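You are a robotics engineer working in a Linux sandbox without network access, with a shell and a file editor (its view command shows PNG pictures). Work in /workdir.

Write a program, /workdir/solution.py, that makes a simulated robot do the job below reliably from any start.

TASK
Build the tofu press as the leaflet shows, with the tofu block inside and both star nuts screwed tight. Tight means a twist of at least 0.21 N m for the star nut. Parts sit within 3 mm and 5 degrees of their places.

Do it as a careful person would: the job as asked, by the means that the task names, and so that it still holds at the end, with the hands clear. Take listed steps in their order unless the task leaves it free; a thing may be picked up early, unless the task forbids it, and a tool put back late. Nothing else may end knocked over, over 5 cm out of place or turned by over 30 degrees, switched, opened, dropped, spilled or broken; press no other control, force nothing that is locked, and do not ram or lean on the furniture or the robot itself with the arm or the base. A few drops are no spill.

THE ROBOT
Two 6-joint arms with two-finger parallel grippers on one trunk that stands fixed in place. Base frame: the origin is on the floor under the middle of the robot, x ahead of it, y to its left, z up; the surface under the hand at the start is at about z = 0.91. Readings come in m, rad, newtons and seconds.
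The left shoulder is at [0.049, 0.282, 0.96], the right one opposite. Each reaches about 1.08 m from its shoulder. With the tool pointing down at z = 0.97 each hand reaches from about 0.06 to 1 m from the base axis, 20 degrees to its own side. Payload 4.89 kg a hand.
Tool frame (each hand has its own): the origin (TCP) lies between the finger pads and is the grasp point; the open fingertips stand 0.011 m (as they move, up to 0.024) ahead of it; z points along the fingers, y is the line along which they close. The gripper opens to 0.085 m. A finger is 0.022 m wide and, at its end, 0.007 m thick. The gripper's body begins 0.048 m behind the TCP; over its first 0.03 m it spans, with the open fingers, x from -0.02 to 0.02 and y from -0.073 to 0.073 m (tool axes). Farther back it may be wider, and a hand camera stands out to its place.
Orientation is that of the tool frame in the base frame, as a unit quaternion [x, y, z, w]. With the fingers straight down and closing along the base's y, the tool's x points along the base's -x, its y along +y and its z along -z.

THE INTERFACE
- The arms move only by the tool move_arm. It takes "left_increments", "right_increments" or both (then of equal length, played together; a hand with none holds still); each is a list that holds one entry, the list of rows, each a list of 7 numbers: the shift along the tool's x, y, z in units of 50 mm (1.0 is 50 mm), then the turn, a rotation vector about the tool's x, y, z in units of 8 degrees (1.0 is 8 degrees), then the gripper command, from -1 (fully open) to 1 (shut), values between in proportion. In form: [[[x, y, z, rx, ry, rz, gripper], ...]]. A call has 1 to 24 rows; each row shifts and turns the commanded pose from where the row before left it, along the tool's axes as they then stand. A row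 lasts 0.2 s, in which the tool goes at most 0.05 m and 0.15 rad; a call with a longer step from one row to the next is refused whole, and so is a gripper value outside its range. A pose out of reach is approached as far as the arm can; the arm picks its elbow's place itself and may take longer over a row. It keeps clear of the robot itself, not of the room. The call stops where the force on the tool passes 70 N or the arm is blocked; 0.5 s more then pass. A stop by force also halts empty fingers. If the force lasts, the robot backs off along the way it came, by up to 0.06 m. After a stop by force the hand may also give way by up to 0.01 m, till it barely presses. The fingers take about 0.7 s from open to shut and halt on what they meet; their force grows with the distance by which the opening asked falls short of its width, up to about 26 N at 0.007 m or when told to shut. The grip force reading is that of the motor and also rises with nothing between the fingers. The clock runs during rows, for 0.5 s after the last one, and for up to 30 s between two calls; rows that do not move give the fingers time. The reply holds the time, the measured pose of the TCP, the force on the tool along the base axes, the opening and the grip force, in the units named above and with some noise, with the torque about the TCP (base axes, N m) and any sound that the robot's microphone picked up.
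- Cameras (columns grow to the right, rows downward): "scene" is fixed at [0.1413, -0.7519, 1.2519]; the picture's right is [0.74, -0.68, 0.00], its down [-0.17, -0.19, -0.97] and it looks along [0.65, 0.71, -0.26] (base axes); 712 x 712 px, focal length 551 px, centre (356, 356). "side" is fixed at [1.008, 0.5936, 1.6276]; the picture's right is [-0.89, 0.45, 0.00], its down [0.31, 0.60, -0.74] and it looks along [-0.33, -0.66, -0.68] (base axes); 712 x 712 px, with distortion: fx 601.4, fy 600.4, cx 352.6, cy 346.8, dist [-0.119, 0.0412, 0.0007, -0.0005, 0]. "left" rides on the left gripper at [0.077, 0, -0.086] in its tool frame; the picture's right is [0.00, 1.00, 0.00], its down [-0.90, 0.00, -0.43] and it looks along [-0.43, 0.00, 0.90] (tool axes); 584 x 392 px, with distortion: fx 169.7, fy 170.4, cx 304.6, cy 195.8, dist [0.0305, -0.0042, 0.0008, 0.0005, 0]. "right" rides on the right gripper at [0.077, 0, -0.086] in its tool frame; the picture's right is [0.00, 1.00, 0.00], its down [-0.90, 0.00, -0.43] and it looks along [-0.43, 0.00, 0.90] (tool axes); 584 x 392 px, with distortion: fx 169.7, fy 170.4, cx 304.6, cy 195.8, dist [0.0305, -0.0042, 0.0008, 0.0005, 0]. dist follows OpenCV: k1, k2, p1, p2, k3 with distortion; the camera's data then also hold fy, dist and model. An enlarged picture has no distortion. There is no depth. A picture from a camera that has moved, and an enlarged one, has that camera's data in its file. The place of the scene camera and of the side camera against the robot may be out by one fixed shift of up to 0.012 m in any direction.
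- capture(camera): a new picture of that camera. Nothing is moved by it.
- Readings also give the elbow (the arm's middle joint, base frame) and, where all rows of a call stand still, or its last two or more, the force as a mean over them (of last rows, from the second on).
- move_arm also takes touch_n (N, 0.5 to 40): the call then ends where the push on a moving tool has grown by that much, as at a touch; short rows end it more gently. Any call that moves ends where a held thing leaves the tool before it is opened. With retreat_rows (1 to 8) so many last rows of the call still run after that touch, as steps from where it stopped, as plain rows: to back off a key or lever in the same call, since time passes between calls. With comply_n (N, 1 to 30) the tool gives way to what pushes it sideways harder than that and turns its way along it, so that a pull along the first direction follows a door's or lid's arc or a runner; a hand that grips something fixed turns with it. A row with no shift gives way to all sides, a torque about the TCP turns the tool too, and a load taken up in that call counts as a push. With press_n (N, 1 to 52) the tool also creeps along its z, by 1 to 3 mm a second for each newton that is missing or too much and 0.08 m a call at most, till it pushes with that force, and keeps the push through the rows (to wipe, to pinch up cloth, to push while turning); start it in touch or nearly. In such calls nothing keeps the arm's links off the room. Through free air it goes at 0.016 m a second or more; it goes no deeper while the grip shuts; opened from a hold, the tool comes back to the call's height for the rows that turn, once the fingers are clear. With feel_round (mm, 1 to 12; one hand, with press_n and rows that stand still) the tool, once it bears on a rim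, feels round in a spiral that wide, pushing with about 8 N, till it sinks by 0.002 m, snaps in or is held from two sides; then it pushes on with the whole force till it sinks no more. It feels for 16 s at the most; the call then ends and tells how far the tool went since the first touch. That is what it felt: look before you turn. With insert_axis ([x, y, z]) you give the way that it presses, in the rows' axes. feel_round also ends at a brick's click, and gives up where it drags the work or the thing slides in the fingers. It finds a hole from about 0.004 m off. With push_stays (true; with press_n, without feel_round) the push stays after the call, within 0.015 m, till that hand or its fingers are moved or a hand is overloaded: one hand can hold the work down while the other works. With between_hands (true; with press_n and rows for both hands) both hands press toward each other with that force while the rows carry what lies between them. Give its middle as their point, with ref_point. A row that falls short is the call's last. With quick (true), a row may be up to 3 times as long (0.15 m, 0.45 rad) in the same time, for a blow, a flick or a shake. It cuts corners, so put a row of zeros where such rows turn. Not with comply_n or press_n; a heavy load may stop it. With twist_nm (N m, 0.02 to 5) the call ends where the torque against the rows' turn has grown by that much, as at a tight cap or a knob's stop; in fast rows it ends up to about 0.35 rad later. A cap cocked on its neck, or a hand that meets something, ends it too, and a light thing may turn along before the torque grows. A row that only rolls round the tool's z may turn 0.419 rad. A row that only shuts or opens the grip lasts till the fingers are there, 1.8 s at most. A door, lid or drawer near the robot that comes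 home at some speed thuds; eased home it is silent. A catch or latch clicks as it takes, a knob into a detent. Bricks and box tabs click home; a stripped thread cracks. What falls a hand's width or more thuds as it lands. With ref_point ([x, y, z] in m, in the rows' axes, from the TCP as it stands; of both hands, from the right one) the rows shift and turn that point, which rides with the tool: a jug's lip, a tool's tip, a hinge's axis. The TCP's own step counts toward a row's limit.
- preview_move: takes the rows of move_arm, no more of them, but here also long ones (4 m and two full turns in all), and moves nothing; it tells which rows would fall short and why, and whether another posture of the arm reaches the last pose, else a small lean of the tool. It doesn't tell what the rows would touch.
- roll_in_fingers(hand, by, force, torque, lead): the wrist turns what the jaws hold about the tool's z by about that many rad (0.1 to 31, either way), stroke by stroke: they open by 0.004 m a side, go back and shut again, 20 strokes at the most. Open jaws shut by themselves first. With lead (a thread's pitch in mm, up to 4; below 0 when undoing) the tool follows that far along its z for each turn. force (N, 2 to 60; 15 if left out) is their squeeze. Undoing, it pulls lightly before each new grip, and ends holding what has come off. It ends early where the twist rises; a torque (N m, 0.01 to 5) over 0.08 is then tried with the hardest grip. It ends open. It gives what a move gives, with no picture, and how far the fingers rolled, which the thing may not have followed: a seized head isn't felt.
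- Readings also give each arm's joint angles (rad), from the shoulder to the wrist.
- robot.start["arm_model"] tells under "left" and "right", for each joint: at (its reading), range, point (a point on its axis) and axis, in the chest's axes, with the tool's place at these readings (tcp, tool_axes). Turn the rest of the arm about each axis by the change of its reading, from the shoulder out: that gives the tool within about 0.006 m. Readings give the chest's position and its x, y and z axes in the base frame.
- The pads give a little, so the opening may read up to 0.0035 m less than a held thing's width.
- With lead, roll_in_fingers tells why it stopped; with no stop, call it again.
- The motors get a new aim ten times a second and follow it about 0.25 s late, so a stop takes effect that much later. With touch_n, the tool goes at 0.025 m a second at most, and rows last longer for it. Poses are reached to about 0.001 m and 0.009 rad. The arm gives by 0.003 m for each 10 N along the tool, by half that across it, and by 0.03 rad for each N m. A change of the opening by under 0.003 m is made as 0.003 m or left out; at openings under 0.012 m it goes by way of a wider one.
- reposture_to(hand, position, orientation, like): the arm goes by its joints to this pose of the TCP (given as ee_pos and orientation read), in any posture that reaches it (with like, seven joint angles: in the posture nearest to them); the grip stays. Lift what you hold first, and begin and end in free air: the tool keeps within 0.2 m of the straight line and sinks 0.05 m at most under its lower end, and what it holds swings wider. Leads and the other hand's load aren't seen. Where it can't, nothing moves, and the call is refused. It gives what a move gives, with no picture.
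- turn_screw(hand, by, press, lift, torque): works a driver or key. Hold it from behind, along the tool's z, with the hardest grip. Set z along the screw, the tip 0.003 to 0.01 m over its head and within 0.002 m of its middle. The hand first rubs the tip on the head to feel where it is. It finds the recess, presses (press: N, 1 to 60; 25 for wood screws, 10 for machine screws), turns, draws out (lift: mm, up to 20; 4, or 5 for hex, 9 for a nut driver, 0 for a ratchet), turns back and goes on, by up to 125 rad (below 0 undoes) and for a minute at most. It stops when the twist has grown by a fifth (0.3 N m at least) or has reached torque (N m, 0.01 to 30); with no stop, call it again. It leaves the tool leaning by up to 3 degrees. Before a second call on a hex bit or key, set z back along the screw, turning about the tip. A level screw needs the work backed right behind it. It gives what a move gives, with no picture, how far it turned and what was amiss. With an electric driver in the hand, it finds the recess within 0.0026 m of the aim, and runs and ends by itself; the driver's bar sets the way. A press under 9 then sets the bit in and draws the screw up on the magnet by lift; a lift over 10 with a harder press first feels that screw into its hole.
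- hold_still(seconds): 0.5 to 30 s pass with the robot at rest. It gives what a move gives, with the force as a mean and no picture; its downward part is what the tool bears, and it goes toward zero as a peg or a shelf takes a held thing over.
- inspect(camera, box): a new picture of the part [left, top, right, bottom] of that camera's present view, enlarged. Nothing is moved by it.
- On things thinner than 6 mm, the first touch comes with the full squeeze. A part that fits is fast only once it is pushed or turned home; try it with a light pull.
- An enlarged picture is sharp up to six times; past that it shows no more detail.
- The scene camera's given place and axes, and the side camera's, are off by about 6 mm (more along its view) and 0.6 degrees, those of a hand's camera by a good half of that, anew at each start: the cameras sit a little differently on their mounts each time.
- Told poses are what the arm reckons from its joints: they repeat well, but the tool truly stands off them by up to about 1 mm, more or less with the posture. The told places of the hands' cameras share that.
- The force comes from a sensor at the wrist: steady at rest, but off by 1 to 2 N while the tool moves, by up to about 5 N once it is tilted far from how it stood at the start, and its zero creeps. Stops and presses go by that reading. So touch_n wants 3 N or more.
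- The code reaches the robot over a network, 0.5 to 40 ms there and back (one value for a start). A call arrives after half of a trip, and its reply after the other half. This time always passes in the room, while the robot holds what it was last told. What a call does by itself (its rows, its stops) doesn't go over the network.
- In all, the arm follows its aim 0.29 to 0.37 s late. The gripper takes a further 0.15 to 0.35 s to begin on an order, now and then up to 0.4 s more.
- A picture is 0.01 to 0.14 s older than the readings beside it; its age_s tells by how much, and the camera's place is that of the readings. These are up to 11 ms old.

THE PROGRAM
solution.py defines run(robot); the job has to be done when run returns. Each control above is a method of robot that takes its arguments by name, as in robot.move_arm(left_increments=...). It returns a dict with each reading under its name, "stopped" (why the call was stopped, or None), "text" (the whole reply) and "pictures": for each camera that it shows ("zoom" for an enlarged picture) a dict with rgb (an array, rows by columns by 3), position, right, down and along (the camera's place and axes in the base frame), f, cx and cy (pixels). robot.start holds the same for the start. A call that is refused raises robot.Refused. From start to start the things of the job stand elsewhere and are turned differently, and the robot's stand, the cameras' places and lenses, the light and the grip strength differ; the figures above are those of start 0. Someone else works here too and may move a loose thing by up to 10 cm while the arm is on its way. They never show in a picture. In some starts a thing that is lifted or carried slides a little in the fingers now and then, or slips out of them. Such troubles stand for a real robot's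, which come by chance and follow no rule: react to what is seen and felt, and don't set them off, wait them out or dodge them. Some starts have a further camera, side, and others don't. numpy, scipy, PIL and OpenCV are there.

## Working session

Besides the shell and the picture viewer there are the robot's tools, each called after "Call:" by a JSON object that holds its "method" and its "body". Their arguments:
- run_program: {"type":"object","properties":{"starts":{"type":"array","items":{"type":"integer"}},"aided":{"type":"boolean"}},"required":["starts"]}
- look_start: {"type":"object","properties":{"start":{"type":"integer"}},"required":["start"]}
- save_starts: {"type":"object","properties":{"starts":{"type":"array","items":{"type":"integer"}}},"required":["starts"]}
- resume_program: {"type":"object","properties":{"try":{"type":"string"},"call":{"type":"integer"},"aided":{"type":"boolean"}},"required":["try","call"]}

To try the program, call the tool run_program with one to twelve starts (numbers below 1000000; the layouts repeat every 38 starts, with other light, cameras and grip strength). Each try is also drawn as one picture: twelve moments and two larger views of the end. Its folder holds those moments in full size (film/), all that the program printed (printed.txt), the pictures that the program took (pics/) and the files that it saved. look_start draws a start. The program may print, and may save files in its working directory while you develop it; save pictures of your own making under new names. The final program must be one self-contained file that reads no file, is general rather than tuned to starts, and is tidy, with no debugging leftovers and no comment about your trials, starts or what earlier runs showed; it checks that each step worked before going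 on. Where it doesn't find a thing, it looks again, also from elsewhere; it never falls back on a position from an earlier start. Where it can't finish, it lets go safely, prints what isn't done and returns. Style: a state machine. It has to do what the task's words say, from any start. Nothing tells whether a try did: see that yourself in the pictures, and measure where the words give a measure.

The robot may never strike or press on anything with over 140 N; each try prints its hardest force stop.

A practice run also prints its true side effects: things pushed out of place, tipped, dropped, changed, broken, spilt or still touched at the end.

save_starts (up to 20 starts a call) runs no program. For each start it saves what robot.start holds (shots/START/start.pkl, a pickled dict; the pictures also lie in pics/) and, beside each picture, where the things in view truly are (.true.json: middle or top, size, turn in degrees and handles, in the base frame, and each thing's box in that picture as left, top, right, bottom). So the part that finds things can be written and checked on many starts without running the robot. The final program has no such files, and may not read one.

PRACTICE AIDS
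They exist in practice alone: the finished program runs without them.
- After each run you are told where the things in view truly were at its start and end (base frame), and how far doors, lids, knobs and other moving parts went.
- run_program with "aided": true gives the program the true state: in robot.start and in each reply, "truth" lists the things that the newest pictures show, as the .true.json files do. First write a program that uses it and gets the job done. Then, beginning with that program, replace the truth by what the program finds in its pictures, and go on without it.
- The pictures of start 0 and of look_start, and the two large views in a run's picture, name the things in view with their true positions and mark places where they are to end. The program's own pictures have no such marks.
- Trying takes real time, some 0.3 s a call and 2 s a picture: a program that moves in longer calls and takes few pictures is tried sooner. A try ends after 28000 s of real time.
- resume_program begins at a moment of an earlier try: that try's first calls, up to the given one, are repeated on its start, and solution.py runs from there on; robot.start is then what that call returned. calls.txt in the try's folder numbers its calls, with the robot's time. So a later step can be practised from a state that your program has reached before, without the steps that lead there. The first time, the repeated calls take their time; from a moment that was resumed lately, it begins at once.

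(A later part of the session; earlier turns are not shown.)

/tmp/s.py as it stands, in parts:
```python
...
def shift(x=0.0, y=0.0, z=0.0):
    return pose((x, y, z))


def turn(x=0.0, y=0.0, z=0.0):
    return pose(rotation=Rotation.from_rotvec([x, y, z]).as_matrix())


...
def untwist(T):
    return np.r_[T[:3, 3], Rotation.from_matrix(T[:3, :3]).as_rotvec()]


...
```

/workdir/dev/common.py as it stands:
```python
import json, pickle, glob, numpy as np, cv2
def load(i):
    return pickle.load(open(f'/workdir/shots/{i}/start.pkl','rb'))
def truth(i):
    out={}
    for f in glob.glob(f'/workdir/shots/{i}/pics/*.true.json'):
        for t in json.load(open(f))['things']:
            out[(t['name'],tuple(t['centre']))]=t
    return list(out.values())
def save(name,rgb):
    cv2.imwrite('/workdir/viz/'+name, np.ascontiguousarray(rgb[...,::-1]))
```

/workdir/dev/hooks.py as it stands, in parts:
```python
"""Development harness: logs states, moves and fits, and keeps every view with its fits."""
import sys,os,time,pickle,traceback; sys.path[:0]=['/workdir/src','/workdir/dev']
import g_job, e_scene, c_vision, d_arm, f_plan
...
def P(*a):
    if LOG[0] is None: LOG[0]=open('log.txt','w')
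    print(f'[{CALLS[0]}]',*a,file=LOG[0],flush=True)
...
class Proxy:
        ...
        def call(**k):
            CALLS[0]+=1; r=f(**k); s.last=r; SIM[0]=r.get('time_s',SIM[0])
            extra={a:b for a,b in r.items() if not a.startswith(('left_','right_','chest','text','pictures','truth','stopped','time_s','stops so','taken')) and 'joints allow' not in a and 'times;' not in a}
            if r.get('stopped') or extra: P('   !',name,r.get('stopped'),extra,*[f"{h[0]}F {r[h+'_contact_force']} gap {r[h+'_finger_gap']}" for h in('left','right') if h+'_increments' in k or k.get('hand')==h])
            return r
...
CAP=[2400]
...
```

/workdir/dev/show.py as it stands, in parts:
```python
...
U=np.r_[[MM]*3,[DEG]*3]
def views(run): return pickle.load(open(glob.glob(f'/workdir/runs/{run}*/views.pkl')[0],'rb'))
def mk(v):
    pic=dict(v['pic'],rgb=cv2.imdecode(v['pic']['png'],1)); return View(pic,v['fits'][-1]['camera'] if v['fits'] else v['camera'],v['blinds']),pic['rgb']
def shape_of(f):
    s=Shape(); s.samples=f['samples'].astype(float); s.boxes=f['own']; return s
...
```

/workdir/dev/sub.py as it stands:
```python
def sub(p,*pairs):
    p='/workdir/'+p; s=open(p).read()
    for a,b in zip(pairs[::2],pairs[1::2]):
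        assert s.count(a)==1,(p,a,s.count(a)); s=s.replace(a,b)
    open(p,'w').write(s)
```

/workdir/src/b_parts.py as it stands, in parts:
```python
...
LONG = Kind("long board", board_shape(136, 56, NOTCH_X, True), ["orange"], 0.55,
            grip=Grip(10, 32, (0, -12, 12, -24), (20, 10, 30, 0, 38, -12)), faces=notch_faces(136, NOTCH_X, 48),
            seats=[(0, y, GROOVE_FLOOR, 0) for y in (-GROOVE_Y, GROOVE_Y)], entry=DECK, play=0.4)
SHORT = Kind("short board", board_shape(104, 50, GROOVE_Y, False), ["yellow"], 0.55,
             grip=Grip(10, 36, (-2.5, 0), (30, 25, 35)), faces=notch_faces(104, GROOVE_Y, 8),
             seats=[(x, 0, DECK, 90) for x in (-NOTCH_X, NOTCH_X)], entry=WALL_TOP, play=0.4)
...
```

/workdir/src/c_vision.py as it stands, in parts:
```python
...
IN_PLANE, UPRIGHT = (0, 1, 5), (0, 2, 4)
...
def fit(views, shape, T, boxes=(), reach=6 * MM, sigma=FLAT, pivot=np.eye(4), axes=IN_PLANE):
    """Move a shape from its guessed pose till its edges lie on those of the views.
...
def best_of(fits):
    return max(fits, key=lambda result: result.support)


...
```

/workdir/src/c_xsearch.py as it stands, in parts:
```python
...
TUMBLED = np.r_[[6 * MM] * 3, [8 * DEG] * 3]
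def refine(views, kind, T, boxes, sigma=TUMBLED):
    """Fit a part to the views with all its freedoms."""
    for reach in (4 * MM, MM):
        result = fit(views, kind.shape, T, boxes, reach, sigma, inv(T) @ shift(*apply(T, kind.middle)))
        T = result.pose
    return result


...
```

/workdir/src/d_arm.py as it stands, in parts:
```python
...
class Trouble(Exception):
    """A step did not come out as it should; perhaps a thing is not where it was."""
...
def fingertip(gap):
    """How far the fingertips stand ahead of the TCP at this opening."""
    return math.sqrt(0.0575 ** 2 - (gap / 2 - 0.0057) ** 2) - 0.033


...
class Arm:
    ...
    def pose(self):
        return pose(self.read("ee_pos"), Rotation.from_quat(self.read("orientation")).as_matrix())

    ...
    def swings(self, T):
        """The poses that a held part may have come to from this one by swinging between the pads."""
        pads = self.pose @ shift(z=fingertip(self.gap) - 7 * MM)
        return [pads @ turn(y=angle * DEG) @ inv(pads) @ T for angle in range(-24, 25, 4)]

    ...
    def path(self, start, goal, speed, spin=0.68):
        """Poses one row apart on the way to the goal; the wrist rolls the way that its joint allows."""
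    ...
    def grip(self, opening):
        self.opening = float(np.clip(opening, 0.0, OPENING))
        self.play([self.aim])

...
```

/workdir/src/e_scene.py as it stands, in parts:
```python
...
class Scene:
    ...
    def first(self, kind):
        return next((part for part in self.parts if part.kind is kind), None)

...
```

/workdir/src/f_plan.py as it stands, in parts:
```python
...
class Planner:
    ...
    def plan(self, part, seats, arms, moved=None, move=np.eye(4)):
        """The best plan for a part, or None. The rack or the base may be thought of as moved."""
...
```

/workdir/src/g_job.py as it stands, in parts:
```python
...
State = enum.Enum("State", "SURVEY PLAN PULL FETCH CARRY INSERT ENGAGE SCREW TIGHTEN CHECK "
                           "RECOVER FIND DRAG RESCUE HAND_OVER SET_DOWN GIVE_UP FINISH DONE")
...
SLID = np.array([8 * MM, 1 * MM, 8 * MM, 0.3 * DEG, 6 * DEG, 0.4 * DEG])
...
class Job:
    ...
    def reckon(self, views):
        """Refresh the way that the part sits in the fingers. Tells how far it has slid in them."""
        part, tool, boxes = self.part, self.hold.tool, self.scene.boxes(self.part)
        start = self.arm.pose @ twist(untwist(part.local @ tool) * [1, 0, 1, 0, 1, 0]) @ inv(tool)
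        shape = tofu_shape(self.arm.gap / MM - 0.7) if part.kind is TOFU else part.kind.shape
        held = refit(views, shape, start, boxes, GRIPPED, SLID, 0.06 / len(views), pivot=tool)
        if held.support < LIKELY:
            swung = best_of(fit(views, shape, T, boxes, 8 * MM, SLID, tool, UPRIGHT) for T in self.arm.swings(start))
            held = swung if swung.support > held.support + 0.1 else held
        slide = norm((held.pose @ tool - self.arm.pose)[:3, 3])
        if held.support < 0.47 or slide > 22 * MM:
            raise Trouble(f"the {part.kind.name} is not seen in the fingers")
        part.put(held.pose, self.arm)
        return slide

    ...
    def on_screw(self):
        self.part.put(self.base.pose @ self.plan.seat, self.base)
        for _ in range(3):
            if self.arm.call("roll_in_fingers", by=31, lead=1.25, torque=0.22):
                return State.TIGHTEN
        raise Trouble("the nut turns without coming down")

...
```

```bash
cd /workdir/dev; cat > t2.py <<'E'
from show import *
from c_xsearch import *
from d_arm import *
from g_job import SLID
def pads_swings(T,tool,gap):
    pads=tool@shift(z=fingertip(gap)-7*MM); return [pads@turn(y=a*DEG)@inv(pads)@T for a in range(-24,25,4)]
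import time
V=views('050_start92')
for ns in((38,39),(40,41)):
    vs=[mk(V[n])[0] for n in ns]; f=[f for f in V[ns[0]]['fits'] if f['caller']=='reckon'][0]; t0=time.time()
    rs=[fit(vs,LONG.shape,T,f['boxes'],8*MM,SLID,f['pivot'],UPRIGHT) for T in pads_swings(f['T'],f['T']@f['pivot'],.01)]
    print([round(r.support,2) for r in rs],untwist(inv(f['T'])@best_of(rs).pose)/U,time.time()-t0)
V=views('050_start99')
for ns in((51,52),(63,64),(69,70)):
    vs=[mk(V[n])[0] for n in ns]; f=V[ns[0]]['fits'][0]; t0=time.time()
    cam=V[ns[0]]['camera']; R=np.array([[0,-.9,-.43],[1,0,0],[0,-.43,.9]]); tool=cam@inv(pose([.077,0,-.086],Rotation.from_matrix(R).as_matrix()))
    rs=[refine(vs,SHORT,T,f['boxes'],TUMBLED/2) for T in pads_swings(f['T'],tool,.05)]
    print([round(r.support,2) for r in rs],untwist(inv(f['T'])@best_of(rs).pose)/U,time.time()-t0)
E
python t2.py
```

```text
[0.32, 0.35, 0.36, 0.44, 0.45, 0.39, 0.38, 0.32, 0.34, 0.32, 0.32, 0.31, 0.32] [ 4.06 -0.72 -8.51  0.05 -6.46  0.14] 1.5706462860107422
[0.36, 0.33, 0.36, 0.45, 0.45, 0.43, 0.42, 0.39, 0.34, 0.35, 0.31, 0.29, 0.3] [ 4.18 -0.74 -7.65 -0.01 -6.09  0.1 ] 1.6421394348144531
[0.75, 0.75, 0.75, 0.51, 0.26, 0.29, 0.25, 0.27, 0.27, 0.29, 0.28, 0.28, 0.25] [  3.03  13.54  -1.15  -0.21  -0.4  -16.59] 1.7753822803497314
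[0.26, 0.31, 0.32, 0.36, 0.63, 0.58, 0.4, 0.4, 0.35, 0.34, 0.29, 0.31, 0.3] [ 0.02  4.47 -0.9  -1.02 -0.37 -4.56] 1.6730096340179443
[0.28, 0.28, 0.33, 0.33, 0.4, 0.45, 0.58, 0.42, 0.54, 0.35, 0.39, 0.29, 0.3] [ 0.77 -0.52 -0.09 -0.92 -0.08 -0.72] 2.0326664447784424
```

```bash
cd /workdir; python dev/show.py 050_start92 37 38 39 40
```

```text
(no output)
```

View /workdir/viz/m.png

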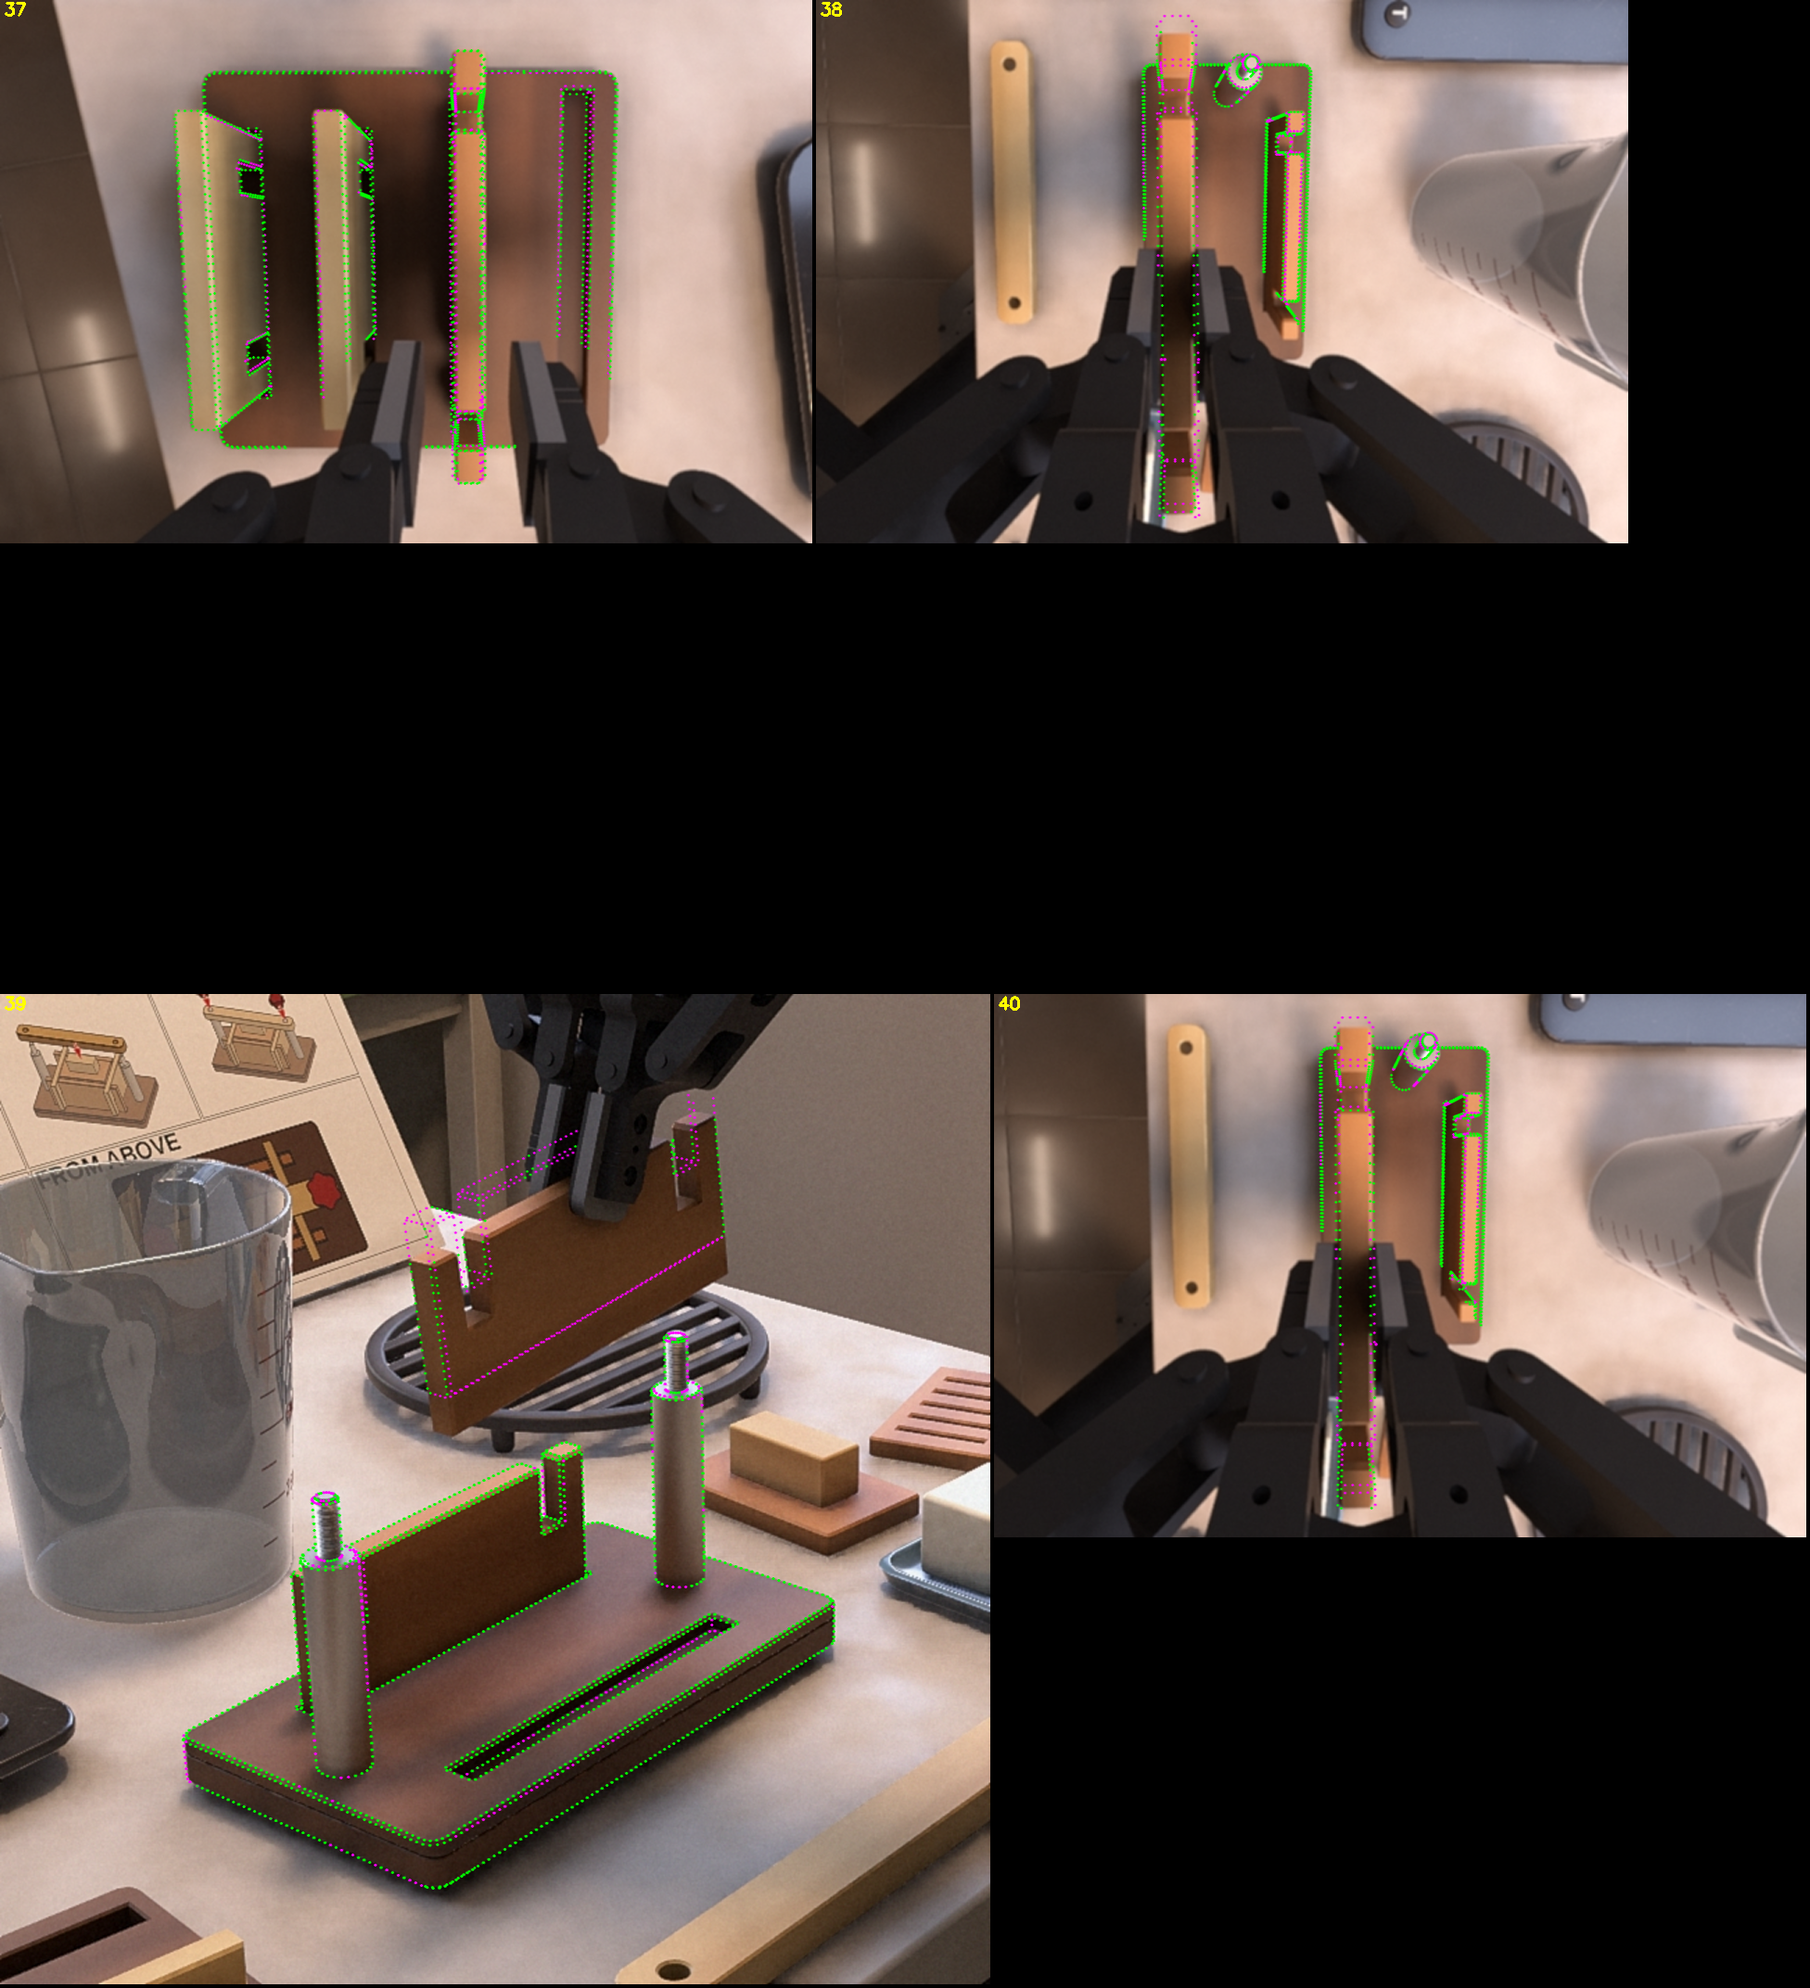

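```bash
cd /workdir; python - <<'E'
import sys,re; sys.path.insert(0,'dev')
from sub import sub
sub('src/g_job.py',
'''            swung = best_of(fit(views, shape, T, boxes, 8 * MM, SLID, tool, UPRIGHT) for T in self.arm.swings(start))
            held = swung if swung.support > held.support + 0.1 else held
''','''            starts = self.arm.swings(shift(z=-8 * MM) @ start)[::2]
            slipped = best_of(fit(views, shape, T, boxes, 10 * MM, SLID, tool, UPRIGHT) for T in starts)
            held = slipped if slipped.support > held.support + 0.1 else held
''')
E
cd dev; cat > t2.py <<'E'
from show import *
from c_xsearch import *
from d_arm import *
from g_job import SLID
import time,re
def pads_swings(T,tool,gap):
    pads=tool@shift(z=fingertip(gap)-7*MM); return [pads@turn(y=a*DEG)@inv(pads)@T for a in range(-24,25,8)]
for d in sorted(glob.glob('/workdir/runs/050_*')+glob.glob('/workdir/runs/046_start81')):
    run=d.split('/')[-1]; L=[l for l in open(d+'/log.txt') if ' reckon ' in l]; V=None
    for a,b in zip(L[::2],L[1::2]):
        sup=max(float(re.search(r'sup ([\d.]+)',l)[1]) for l in(a,b))
        if sup>.52: continue
        V=V or views(run); ns=[int(n) for n in a.split()[1][1:].split('+')]
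        vs=[mk(V[n])[0] for n in ns]; f=[f for f in V[ns[0]]['fits'] if f['caller']=='reckon'][0]
        r=best_of(fit(vs,shape_of(f),T,f['boxes'],10*MM,SLID,f['pivot'],UPRIGHT) for T in pads_swings(shift(z=-8*MM)@f['T'],f['T']@f['pivot'],.02))
        print(run[4:],ns,f['name'],sup,'->',round(r.support,2),untwist(inv(f['T'])@r.pose)[[0,2,4]]/U[[0,2,4]])
E
python t2.py
```

```text
start81 [65, 66] tofu 0.49 -> 0.66 [-1.03  0.69  0.55]
start88 [12, 13] long board 0.16 -> 0.23 [-15.58   2.39  32.88]
start88 [96, 97] star nut 0.28 -> 0.25 [-1.52 -9.57 -1.5 ]
start89 [19, 20] long board 0.22 -> 0.28 [ -0.22 -12.93   9.79]
start89 [97, 98] star nut 0.25 -> 0.35 [ 18.45  -7.45 -27.29]
start90 [30, 31] short board 0.14 -> 0.2 [ -5.65 -14.95  -4.1 ]
start90 [65, 66] drain grid 0.24 -> 0.41 [ 13.37  -9.2  -22.24]
start91 [37, 38] short board 0.16 -> 0.21 [  2.36 -16.38  -9.27]
start92 [10, 11] long board 0.25 -> 0.23 [ 3.91  1.51 -1.46]
start92 [38, 39] long board 0.38 -> 0.68 [  3.87 -14.74  -5.42]
start92 [40, 41] long board 0.42 -> 0.67 [  4.43 -14.54  -5.47]
start92 [95, 96] lid 0.26 -> 0.28 [ 3.07 -7.65  7.57]
start93 [16, 17] long board 0.18 -> 0.39 [-14.18   0.23  24.27]
start93 [78, 79] bar 0.25 -> 0.26 [ 8.68 -2.36 11.23]
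start94 [30, 31] short board 0.2 -> 0.25 [ 23.8    1.27 -29.43]
start94 [94, 95] star nut 0.36 -> 0.39 [-12.65  -9.     7.2 ]
start95 [37, 38] short board 0.12 -> 0.18 [  7.69 -14.98  -5.57]
start95 [111, 112] star nut 0.28 -> 0.31 [-4.52  1.93  4.08]
start96 [14, 15] long board 0.16 -> 0.3 [-15.72 -17.45  18.28]
start96 [63, 64] drain grid 0.16 -> 0.35 [ 18.13 -14.1  -18.51]
start97 [19, 20] long board 0.24 -> 0.27 [-8.49 -7.06 -0.12]
start97 [63, 64] tofu 0.25 -> 0.27 [ 4.46 -5.05 -9.21]
start97 [65] tofu 0.3 -> 0.31 [ 4.23 -4.68 -9.23]
start98 [26, 27] short board 0.13 -> 0.16 [  7.74 -12.7   -5.79]
start98 [75, 76] lid 0.2 -> 0.2 [ 12.12 -13.57  -5.16]
start99 [45, 46] short board 0.21 -> 0.21 [10.42 -5.15 -2.75]
start99 [131, 132] bar 0.18 -> 0.24 [  6.     3.16 -24.28]
```

```bash
cd /workdir; cat > dev/x8.py <<'E'
"""Logic experiments: false beliefs and false alarms."""
import sys,os; sys.path[:0]=['/workdir/src','/workdir/dev']
import hooks
from hooks import *
K=int(os.getcwd().split('start')[-1]); done=set()
def once(tag,cond):
    if cond and tag not in done: done.add(tag); P('INJECT',tag); return True
def make(tags,last=9):
    class X(Job):
        def on_carry(s):
            for k in(0,2,5,7,8):
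                if once(f'base{k}',f'base{k}' in tags and s.step==k): s.base.put(shift(-.045,.03)@s.base.pose@turn(z=10*DEG),None)
            if once('giveup','giveup' in tags and s.step==last): s.tries=99
            return Job.on_carry(s)
        def on_plan(s):
            if once('tofu','tofu' in tags and s.step==5):
                for k in(TOFU,DISH): t=s.scene.first(k); t.put(shift(-.05,.04)@t.pose@turn(z=20*DEG),None); t.origin=(None,t.local)
            if once('rack','rack' in tags and s.step==1): t=s.scene.first(RACK); t.put(shift(-.04,.03)@t.pose,None); t.origin=(None,t.local)
            return State.FINISH if s.step>last else Job.on_plan(s)
        def on_screw(s):
            if once('screw','screw' in tags and s.step==8):
                s.part.put(s.base.pose@s.plan.seat,s.base); s.arm.call('roll_in_fingers',by=8,lead=1.25,torque=.22); raise Trouble('test')
            if once('engage','engage' in tags and s.step==9): raise Trouble('test')
            return Job.on_screw(s)
        def on_tighten(s):
            if once('tighten','tighten' in tags and s.step==9): s.arm.grip(0); raise Trouble('test')
            return Job.on_tighten(s)
        def on_check(s):
            for k in range(10):
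                if once(f'check{k}',f'check{k}' in tags and s.step==k): raise Trouble('test')
            return Job.on_check(s)
    return X
E
cat > solution.py <<'E'
import sys; sys.path.insert(0,'/workdir/dev')
from x8 import *
hooks.CAP[0]=3600
CASES={100:(['base2','rack','giveup'],3),101:(['base0','tofu','check5','giveup'],6),102:(['screw','tighten','check7'],9),103:(['check8','engage','base7','check6'],9),104:(['check1','check3','check4','base5'],5),105:(['base8','check9'],9)}
def run(robot): hooks.run(robot,make(*CASES[K]))
E
```

```text
(no output)
```

Call:
{"method": "run_program", "body": {"starts": [100,101,102,103,104,105], "aided": true}}

```text
start 100: the program ran to its end; ended at 340 s after 144 calls; force stops 0; side effects: none; picture: runs/051_start100/film.png
truly, at the start (base frame, m): press base middle [0.738, 0.036, 0.967], turned -135.0 degrees; long mould board middle [0.912, 0.156, 0.943], turned -132.0 degrees; short mould board middle [0.846, 0.214, 0.94], turned -132.0 degrees; long mould board middle [0.944, 0.127, 0.943], turned -132.0 degrees; short mould board middle [0.879, 0.185, 0.94], turned -132.0 degrees; drain grid middle [0.521, -0.265, 0.914], turned 53.0 degrees; tofu block middle [0.524, -0.072, 0.931], turned -143.0 degrees; pressing lid middle [0.655, -0.148, 0.926], turned -151.0 degrees; press bar middle [0.658, 0.112, 0.917], turned -140.0 degrees; star nut middle [0.553, -0.179, 0.921], turned -3.0 degrees; star nut middle [0.441, -0.154, 0.921], turned 179.0 degrees; tofu dish middle [0.524, -0.072, 0.915], turned -143.0 degrees; trivet middle [0.707, -0.325, 0.919], turned -135.0 degrees; measuring jug middle [0.87, -0.163, 0.982], turned -105.0 degrees
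truly, at the end (base frame, m): press base middle [0.738, 0.036, 0.967], turned -135.0 degrees; long mould board middle [0.714, 0.06, 0.952], turned -135.0 degrees; short mould board middle [0.841, 0.226, 0.94], turned -142.0 degrees; long mould board middle [0.762, 0.012, 0.952], turned -135.0 degrees; short mould board middle [0.773, 0.072, 0.955], turned 135.0 degrees; drain grid middle [0.521, -0.265, 0.914], turned 53.0 degrees; tofu block middle [0.524, -0.072, 0.931], turned -143.0 degrees; pressing lid middle [0.655, -0.148, 0.926], turned -151.0 degrees; press bar middle [0.658, 0.112, 0.917], turned -140.0 degrees; star nut middle [0.553, -0.179, 0.921], turned -3.0 degrees; star nut middle [0.441, -0.154, 0.921], turned 179.0 degrees
truly, parts that move: kitchen scale tare button slides from 0 (shut) to 2 (open) mm: -0 at the start, -0 to -0 on the way, -0 at the end; dial turns from 0 (shut) to 355 (open) degrees: 0 at the start, 0 to 0 on the way, 0 at the end
fetch: the rack is not where it was
carry: the press is not where it was
Not done: short board, drain grid, tofu, lid, bar, star nut, star nut

start 101: the program ran to its end; ended at 300 s after 115 calls; force stops 0; side effects: none; picture: runs/051_start101/film.png
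truly, at the start (base frame, m): press base middle [0.648, 0.053, 0.967], turned -141.0 degrees; long mould board middle [0.786, 0.23, 0.943], turned -130.0 degrees; short mould board middle [0.718, 0.287, 0.94], turned -130.0 degrees; long mould board middle [0.819, 0.202, 0.943], turned -130.0 degrees; short mould board middle [0.752, 0.258, 0.94], turned -130.0 degrees; drain grid middle [0.403, -0.172, 0.914], turned -126.0 degrees; tofu block middle [0.43, -0.006, 0.931], turned -141.0 degrees; pressing lid middle [0.504, -0.116, 0.926], turned -56.0 degrees; press bar middle [0.544, 0.133, 0.917], turned -134.0 degrees; star nut middle [0.372, -0.096, 0.921], turned -119.0 degrees; star nut middle [0.458, -0.258, 0.921], turned 146.0 degrees; measuring jug middle [0.764, -0.127, 0.982], turned -105.0 degrees; trivet middle [0.601, -0.29, 0.919], turned -135.0 degrees; tofu dish middle [0.43, -0.006, 0.915], turned -141.0 degrees; kitchen scale tare button middle [0.812, 0.043, 0.929], slid to -0.0 (shut 0.0, open 0.002); board rack middle [0.769, 0.244, 0.916], turned -130.0 degrees
truly, at the end (base frame, m): press base middle [0.648, 0.053, 0.967], turned -141.0 degrees; long mould board middle [0.786, 0.23, 0.943], turned -130.0 degrees; short mould board middle [0.718, 0.287, 0.94], turned -130.0 degrees; long mould board middle [0.824, 0.207, 0.947], turned -130.0 degrees; short mould board middle [0.752, 0.258, 0.94], turned -130.0 degrees; drain grid middle [0.403, -0.172, 0.914], turned -126.0 degrees; tofu block middle [0.43, -0.006, 0.931], turned -141.0 degrees; pressing lid middle [0.504, -0.116, 0.926], turned -56.0 degrees; press bar middle [0.544, 0.133, 0.917], turned -134.0 degrees; star nut middle [0.372, -0.096, 0.921], turned -119.0 degrees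; star nut middle [0.458, -0.258, 0.921], turned 146.0 degrees
truly, parts that move: kitchen scale tare button slides from 0 (shut) to 2 (open) mm: -0 at the start, -0 to -0 on the way, -0 at the end
carry: the press is not where it was
find: the left camera could not be calibrated
carry: the press is not where it was
find: the left camera could not be calibrated
carry: the press is not where it was
find: the left camera could not be calibrated
find: the left camera could not be calibrated
recover: the left camera could not be calibrated
recover: the left camera could not be calibrated
recover: the left camera could not be calibrated
Not done: long board, long board, short board, short board, drain grid, tofu, lid, bar, star nut, star nut

start 102: the program ran to its end; ended at 895 s after 307 calls; force stops 0; side effects: none; picture: runs/051_start102/film.png
truly, at the start (base frame, m): press base middle [0.74, 0.013, 0.967], turned -138.0 degrees; long mould board middle [0.908, 0.202, 0.943], turned -150.0 degrees; short mould board middle [0.864, 0.278, 0.94], turned -150.0 degrees; long mould board middle [0.93, 0.164, 0.943], turned -150.0 degrees; short mould board middle [0.886, 0.24, 0.94], turned -150.0 degrees; drain grid middle [0.54, -0.206, 0.914], turned 67.0 degrees; tofu block middle [0.533, -0.041, 0.931], turned -129.0 degrees; pressing lid middle [0.626, -0.097, 0.926], turned 136.0 degrees; press bar middle [0.671, 0.122, 0.917], turned -129.0 degrees; star nut middle [0.412, -0.108, 0.921], turned -56.0 degrees; star nut middle [0.465, -0.17, 0.921], turned -143.0 degrees; tofu dish middle [0.533, -0.041, 0.915], turned -129.0 degrees; trivet middle [0.707, -0.325, 0.919], turned -135.0 degrees
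truly, at the end (base frame, m): press base middle [0.739, 0.014, 0.967], turned -137.0 degrees; long mould board middle [0.716, 0.039, 0.952], turned -137.0 degrees; short mould board middle [0.701, -0.02, 0.955], turned 133.0 degrees; long mould board middle [0.762, -0.011, 0.952], turned -138.0 degrees; short mould board middle [0.776, 0.048, 0.955], turned 133.0 degrees; drain grid middle [0.739, 0.015, 0.934], turned 44.0 degrees; tofu block middle [0.739, 0.014, 0.955], turned -137.0 degrees; pressing lid middle [0.739, 0.013, 0.988], turned 43.0 degrees; press bar middle [0.739, 0.014, 1.011], turned -138.0 degrees; star nut middle [0.676, -0.044, 1.029], turned 1.0 degrees; star nut middle [0.803, 0.072, 1.029], turned -56.0 degrees
truly, parts that move: kitchen scale tare button slides from 0 (shut) to 2 (open) mm: -0 at the start, -0 to -0 on the way, -0 at the end
check: test
screw: test
tighten: test
The press is built.

start 103: the program ran to its end; ended at 884 s after 338 calls; force stops 0; side effects: none; picture: runs/051_start103/film.png
truly, at the start (base frame, m): press base middle [0.673, 0.019, 0.967], turned -139.0 degrees; long mould board middle [0.838, 0.207, 0.943], turned -130.0 degrees; short mould board middle [0.771, 0.264, 0.94], turned -130.0 degrees; long mould board middle [0.872, 0.179, 0.943], turned -130.0 degrees; short mould board middle [0.805, 0.236, 0.94], turned -130.0 degrees; drain grid middle [0.492, -0.258, 0.914], turned -135.0 degrees; tofu block middle [0.456, -0.05, 0.931], turned -139.0 degrees; pressing lid middle [0.565, -0.151, 0.926], turned -12.0 degrees; press bar middle [0.566, 0.094, 0.917], turned -140.0 degrees; star nut middle [0.373, -0.12, 0.921], turned -160.0 degrees; star nut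 middle [0.424, -0.182, 0.921], turned 42.0 degrees; tofu dish middle [0.456, -0.05, 0.915], turned -139.0 degrees; trivet middle [0.636, -0.325, 0.919], turned -135.0 degrees; measuring jug middle [0.799, -0.163, 0.982], turned -105.0 degrees; board rack middle [0.821, 0.221, 0.916], turned -130.0 degrees
truly, at the end (base frame, m): press base middle [0.671, 0.017, 0.967], turned -139.0 degrees; long mould board middle [0.648, 0.043, 0.952], turned -139.0 degrees; short mould board middle [0.632, -0.015, 0.955], turned 131.0 degrees; long mould board middle [0.693, -0.008, 0.952], turned -139.0 degrees; short mould board middle [0.708, 0.05, 0.955], turned 131.0 degrees; drain grid middle [0.67, 0.017, 0.934], turned -140.0 degrees; tofu block middle [0.67, 0.017, 0.955], turned -140.0 degrees; pressing lid middle [0.671, 0.018, 0.988], turned 40.0 degrees; press bar middle [0.671, 0.017, 1.011], turned -140.0 degrees; star nut middle [0.605, -0.039, 1.029], turned -122.0 degrees; star nut middle [0.736, 0.073, 1.029], turned 117.0 degrees
truly, parts that move: kitchen scale tare button slides from 0 (shut) to 2 (open) mm: -0 at the start, -0 to -0 on the way, -0 at the end
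check: test
carry: the press is not where it was
check: test
screw: test
The press is built.

start 104: the program ran to its end; ended at 743 s after 276 calls; force stops 0; side effects: none; picture: runs/051_start104/film.png
truly, at the start (base frame, m): press base middle [0.752, 0.156, 0.967], turned -141.0 degrees; long mould board middle [0.918, 0.348, 0.943], turned -137.0 degrees; short mould board middle [0.859, 0.413, 0.94], turned -137.0 degrees; long mould board middle [0.948, 0.316, 0.943], turned -137.0 degrees; short mould board middle [0.888, 0.381, 0.94], turned -137.0 degrees; drain grid middle [0.571, -0.117, 0.914], turned 58.0 degrees; tofu block middle [0.547, 0.081, 0.931], turned -148.0 degrees; pressing lid middle [0.639, 0.014, 0.926], turned -148.0 degrees; press bar middle [0.654, 0.233, 0.917], turned 59.0 degrees; star nut middle [0.418, -0.036, 0.921], turned -93.0 degrees; star nut middle [0.515, -0.046, 0.921], turned 108.0 degrees; tofu dish middle [0.547, 0.081, 0.915], turned -148.0 degrees
truly, at the end (base frame, m): press base middle [0.729, 0.173, 0.967], turned -156.0 degrees; long mould board middle [0.715, 0.204, 0.952], turned -156.0 degrees; short mould board middle [0.683, 0.153, 0.955], turned 114.0 degrees; long mould board middle [0.742, 0.142, 0.952], turned -156.0 degrees; short mould board middle [0.775, 0.194, 0.955], turned 114.0 degrees; drain grid middle [0.729, 0.173, 0.934], turned 24.0 degrees; tofu block middle [0.729, 0.173, 0.955], turned -156.0 degrees; pressing lid middle [0.639, 0.014, 0.926], turned -148.0 degrees; press bar middle [0.643, 0.241, 0.917], turned 51.0 degrees; star nut middle [0.418, -0.036, 0.921], turned -93.0 degrees; star nut middle [0.515, -0.046, 0.921], turned 108.0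 degrees
truly, parts that move: kitchen scale tare button slides from 0 (shut) to 2 (open) mm: -0 at the start, -0 to -0 on the way, -0 at the end; dial turns from 0 (shut) to 355 (open) degrees: 0 at the start, 0 to 0 on the way, 0 at the end
check: test
carry: stopped in row 7 (left hand): the held thing left the tool; the commanded pose is now the measured one
check: test
check: test
pull: the base is not where it was
fetch: the drain grid is not where it was
fetch: the tofu is not where it was
carry: the press is not where it was
The press is built.

start 105: the program ran to its end; ended at 1064 s after 349 calls; force stops 0; side effects: none; picture: runs/051_start105/film.png
truly, at the start (base frame, m): press base middle [0.722, 0.091, 0.967], turned -134.0 degrees; long mould board middle [0.937, 0.252, 0.943], turned -141.0 degrees; short mould board middle [0.882, 0.321, 0.94], turned -141.0 degrees; long mould board middle [0.965, 0.218, 0.943], turned -141.0 degrees; short mould board middle [0.91, 0.287, 0.94], turned -141.0 degrees; drain grid middle [0.557, -0.179, 0.914], turned -167.0 degrees; tofu block middle [0.527, 0.017, 0.931], turned -141.0 degrees; pressing lid middle [0.632, -0.078, 0.926], turned -89.0 degrees; press bar middle [0.667, 0.176, 0.917], turned -139.0 degrees; star nut middle [0.475, -0.138, 0.921], turned -52.0 degrees; star nut middle [0.402, -0.071, 0.921], turned 141.0 degrees; tofu dish middle [0.527, 0.017, 0.915], turned -141.0 degrees
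truly, at the end (base frame, m): press base middle [0.72, 0.091, 0.967], turned -135.0 degrees; long mould board middle [0.696, 0.116, 0.952], turned -135.0 degrees; short mould board middle [0.685, 0.055, 0.955], turned 135.0 degrees; long mould board middle [0.745, 0.068, 0.952], turned -135.0 degrees; short mould board middle [0.756, 0.128, 0.955], turned 135.0 degrees; drain grid middle [0.721, 0.091, 0.934], turned -135.0 degrees; tofu block middle [0.721, 0.091, 0.955], turned -135.0 degrees; pressing lid middle [0.721, 0.092, 0.988], turned -135.0 degrees; press bar middle [0.72, 0.091, 1.011], turned -135.0 degrees; star nut middle [0.781, 0.152, 1.029], turned 5.0 degrees; star nut middle [0.66, 0.03, 1.029], turned -179.0 degrees
truly, parts that move: kitchen scale tare button slides from 0 (shut) to 2 (open) mm: -0 at the start, -0 to -0 on the way, -0 at the end
carry: stopped in row 7 (left hand): the held thing left the tool; the commanded pose is now the measured one
carry: the press is not where it was
check: test
The press is built.
```

```bash
cd /workdir; python dev/sumlog.py 051 | sed 's/is not seen in the fingers/lost/g; s/stopped in row//g; s/the held thing left the tool/SLIP/g; s/ hand([^)]*)//g' | cut -c1-1100
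```

```text
051_start100 0l {PULL} {inj} | 1l {[59] fetch: the rack is not where it was} | 2l w0.14 {inj} {[98] carry: the press is not where it was} | 3l x0 chk0.00 {inj} {GIVE_UP} {[136] Not done: short board, drain grid, tofu, lid, bar, star nut, star nut}  end real 518 cpu 69
051_start101 0l x0 w0.23 chk0.00 {inj} {[27] carry: the press is not where it was} {[36] find: the left camera could not be calibrated} {[43] carry: the press is not where it was} {[52] find: the left camera could not be calibrated} {[59] carry: the press is not where it was} {[67] find: the left camera could not be calibrated} {SET_DOWN} {[85] find: the left camera could not be calibrated} {[94] recover: the left camera could not be calibrated} {[103] recover: the left camera could not be calibrated} {[112] recover: the left camera could not be calibrated} {GIVE_UP} {[112] Not done: long board, long board, short board, short board, drain grid, tofu, lid, bar, star nut, star n}  end real 398 cpu 29
051_start102 0l | 1l | 2l | 3l | 4l | 5l | 6l | 7l chk0.00 {inj} {[214] check: test} {found 0.69  tilt 1  [-1.22 -0.66 -0.79] 0} | 8l {inj} {[241] screw: test} {found 0.73  tilt 1  [-0.54 -0.86  0.07] 0} | 9l {inj} {[284] tighten: test} {found 0.69  tilt 2  [-1.05 -0.58 -0.  ] 0} | [307] The press is built.  end real 1508 cpu 175
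051_start103 0l | 1l | 2l | 3l | 4l | 5l | 6l x2 {inj} {[194] check: test} {found 0.73  tilt 2  [-0.28 -1.04 -1.55] 0} | 7l w0.22 {inj} {[234] carry: the press is not where it was} | 8l {inj} {[280] check: test} {found 0.63  tilt 2  [-1.01 -0.16 -0.42] 0} | 9l x2 {inj} {[317] screw: test} | [338] The press is built.  end real 1527 cpu 137
051_start104 0l | 1l chk0.00 {inj} {[68] check: test} {found 0.77  tilt 0  [ 0.15 -0.52 -0.06] 0} | 2l | 3l chk0.00 {[111] carry:  7 (left hand): SLIP; } {found 0.79  tilt 1  [-0.63 -0.42  0.39] 0} {inj} {[142] check: test} {found 0.72  tilt 0  [ 0.1  -0.36 -1.21] 0} | 4l chk0.00 {inj} {[171] check: test} {found 0.77  tilt 2  [ 0.35 -0.95 -1.33] 0} {PULL} {[190] pull: the base is not where it was} {PULL} {[216] fetch: the drain grid is not where it was} {found 0.76  tilt 0  [0.1  0.11 0.58] 0} | 5l w0.18 {[227] fetch: the tofu is not where it was} {found 0.81  tilt 1  [-0.47 -0.63 -0.41] 0} {inj} {[249] carry: the press is not where it was} | 6l x0 chk0.00 {[276] The press is built.}  end real 1150 cpu 292
051_start105 0l | 1l | 2l | 3l | 4r {[128] carry:  7 (left hand): SLIP; } {found 0.77  tilt 1  [ 1.98  0.11 -1.54] 0} | 5r | 6r | 7r | 8l w0.20 {inj} {[248] carry: the press is not where it was} | 9l {inj} {[327] check: test} {found 0.68  tilt 3  [ 1.7  -0.01  0.13] 0} | [349] The press is built.  end real 1827 cpu 266
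```

```bash
cd /workdir && ls && wc -l src/*.py && ls runs 2>/dev/null | tail -5; ls | head -50
```

```text
dev
keep
pics
runs
shots
solution.py
src
start0
viz
   216 src/a_geometry.py
   169 src/b_parts.py
   232 src/c_vision.py
   177 src/c_xsearch.py
   257 src/d_arm.py
   250 src/e_scene.py
   301 src/f_plan.py
   538 src/g_job.py
  2140 total
051_start101
051_start102
051_start103
051_start104
051_start105
dev
keep
pics
runs
shots
solution.py
src
start0
viz
```

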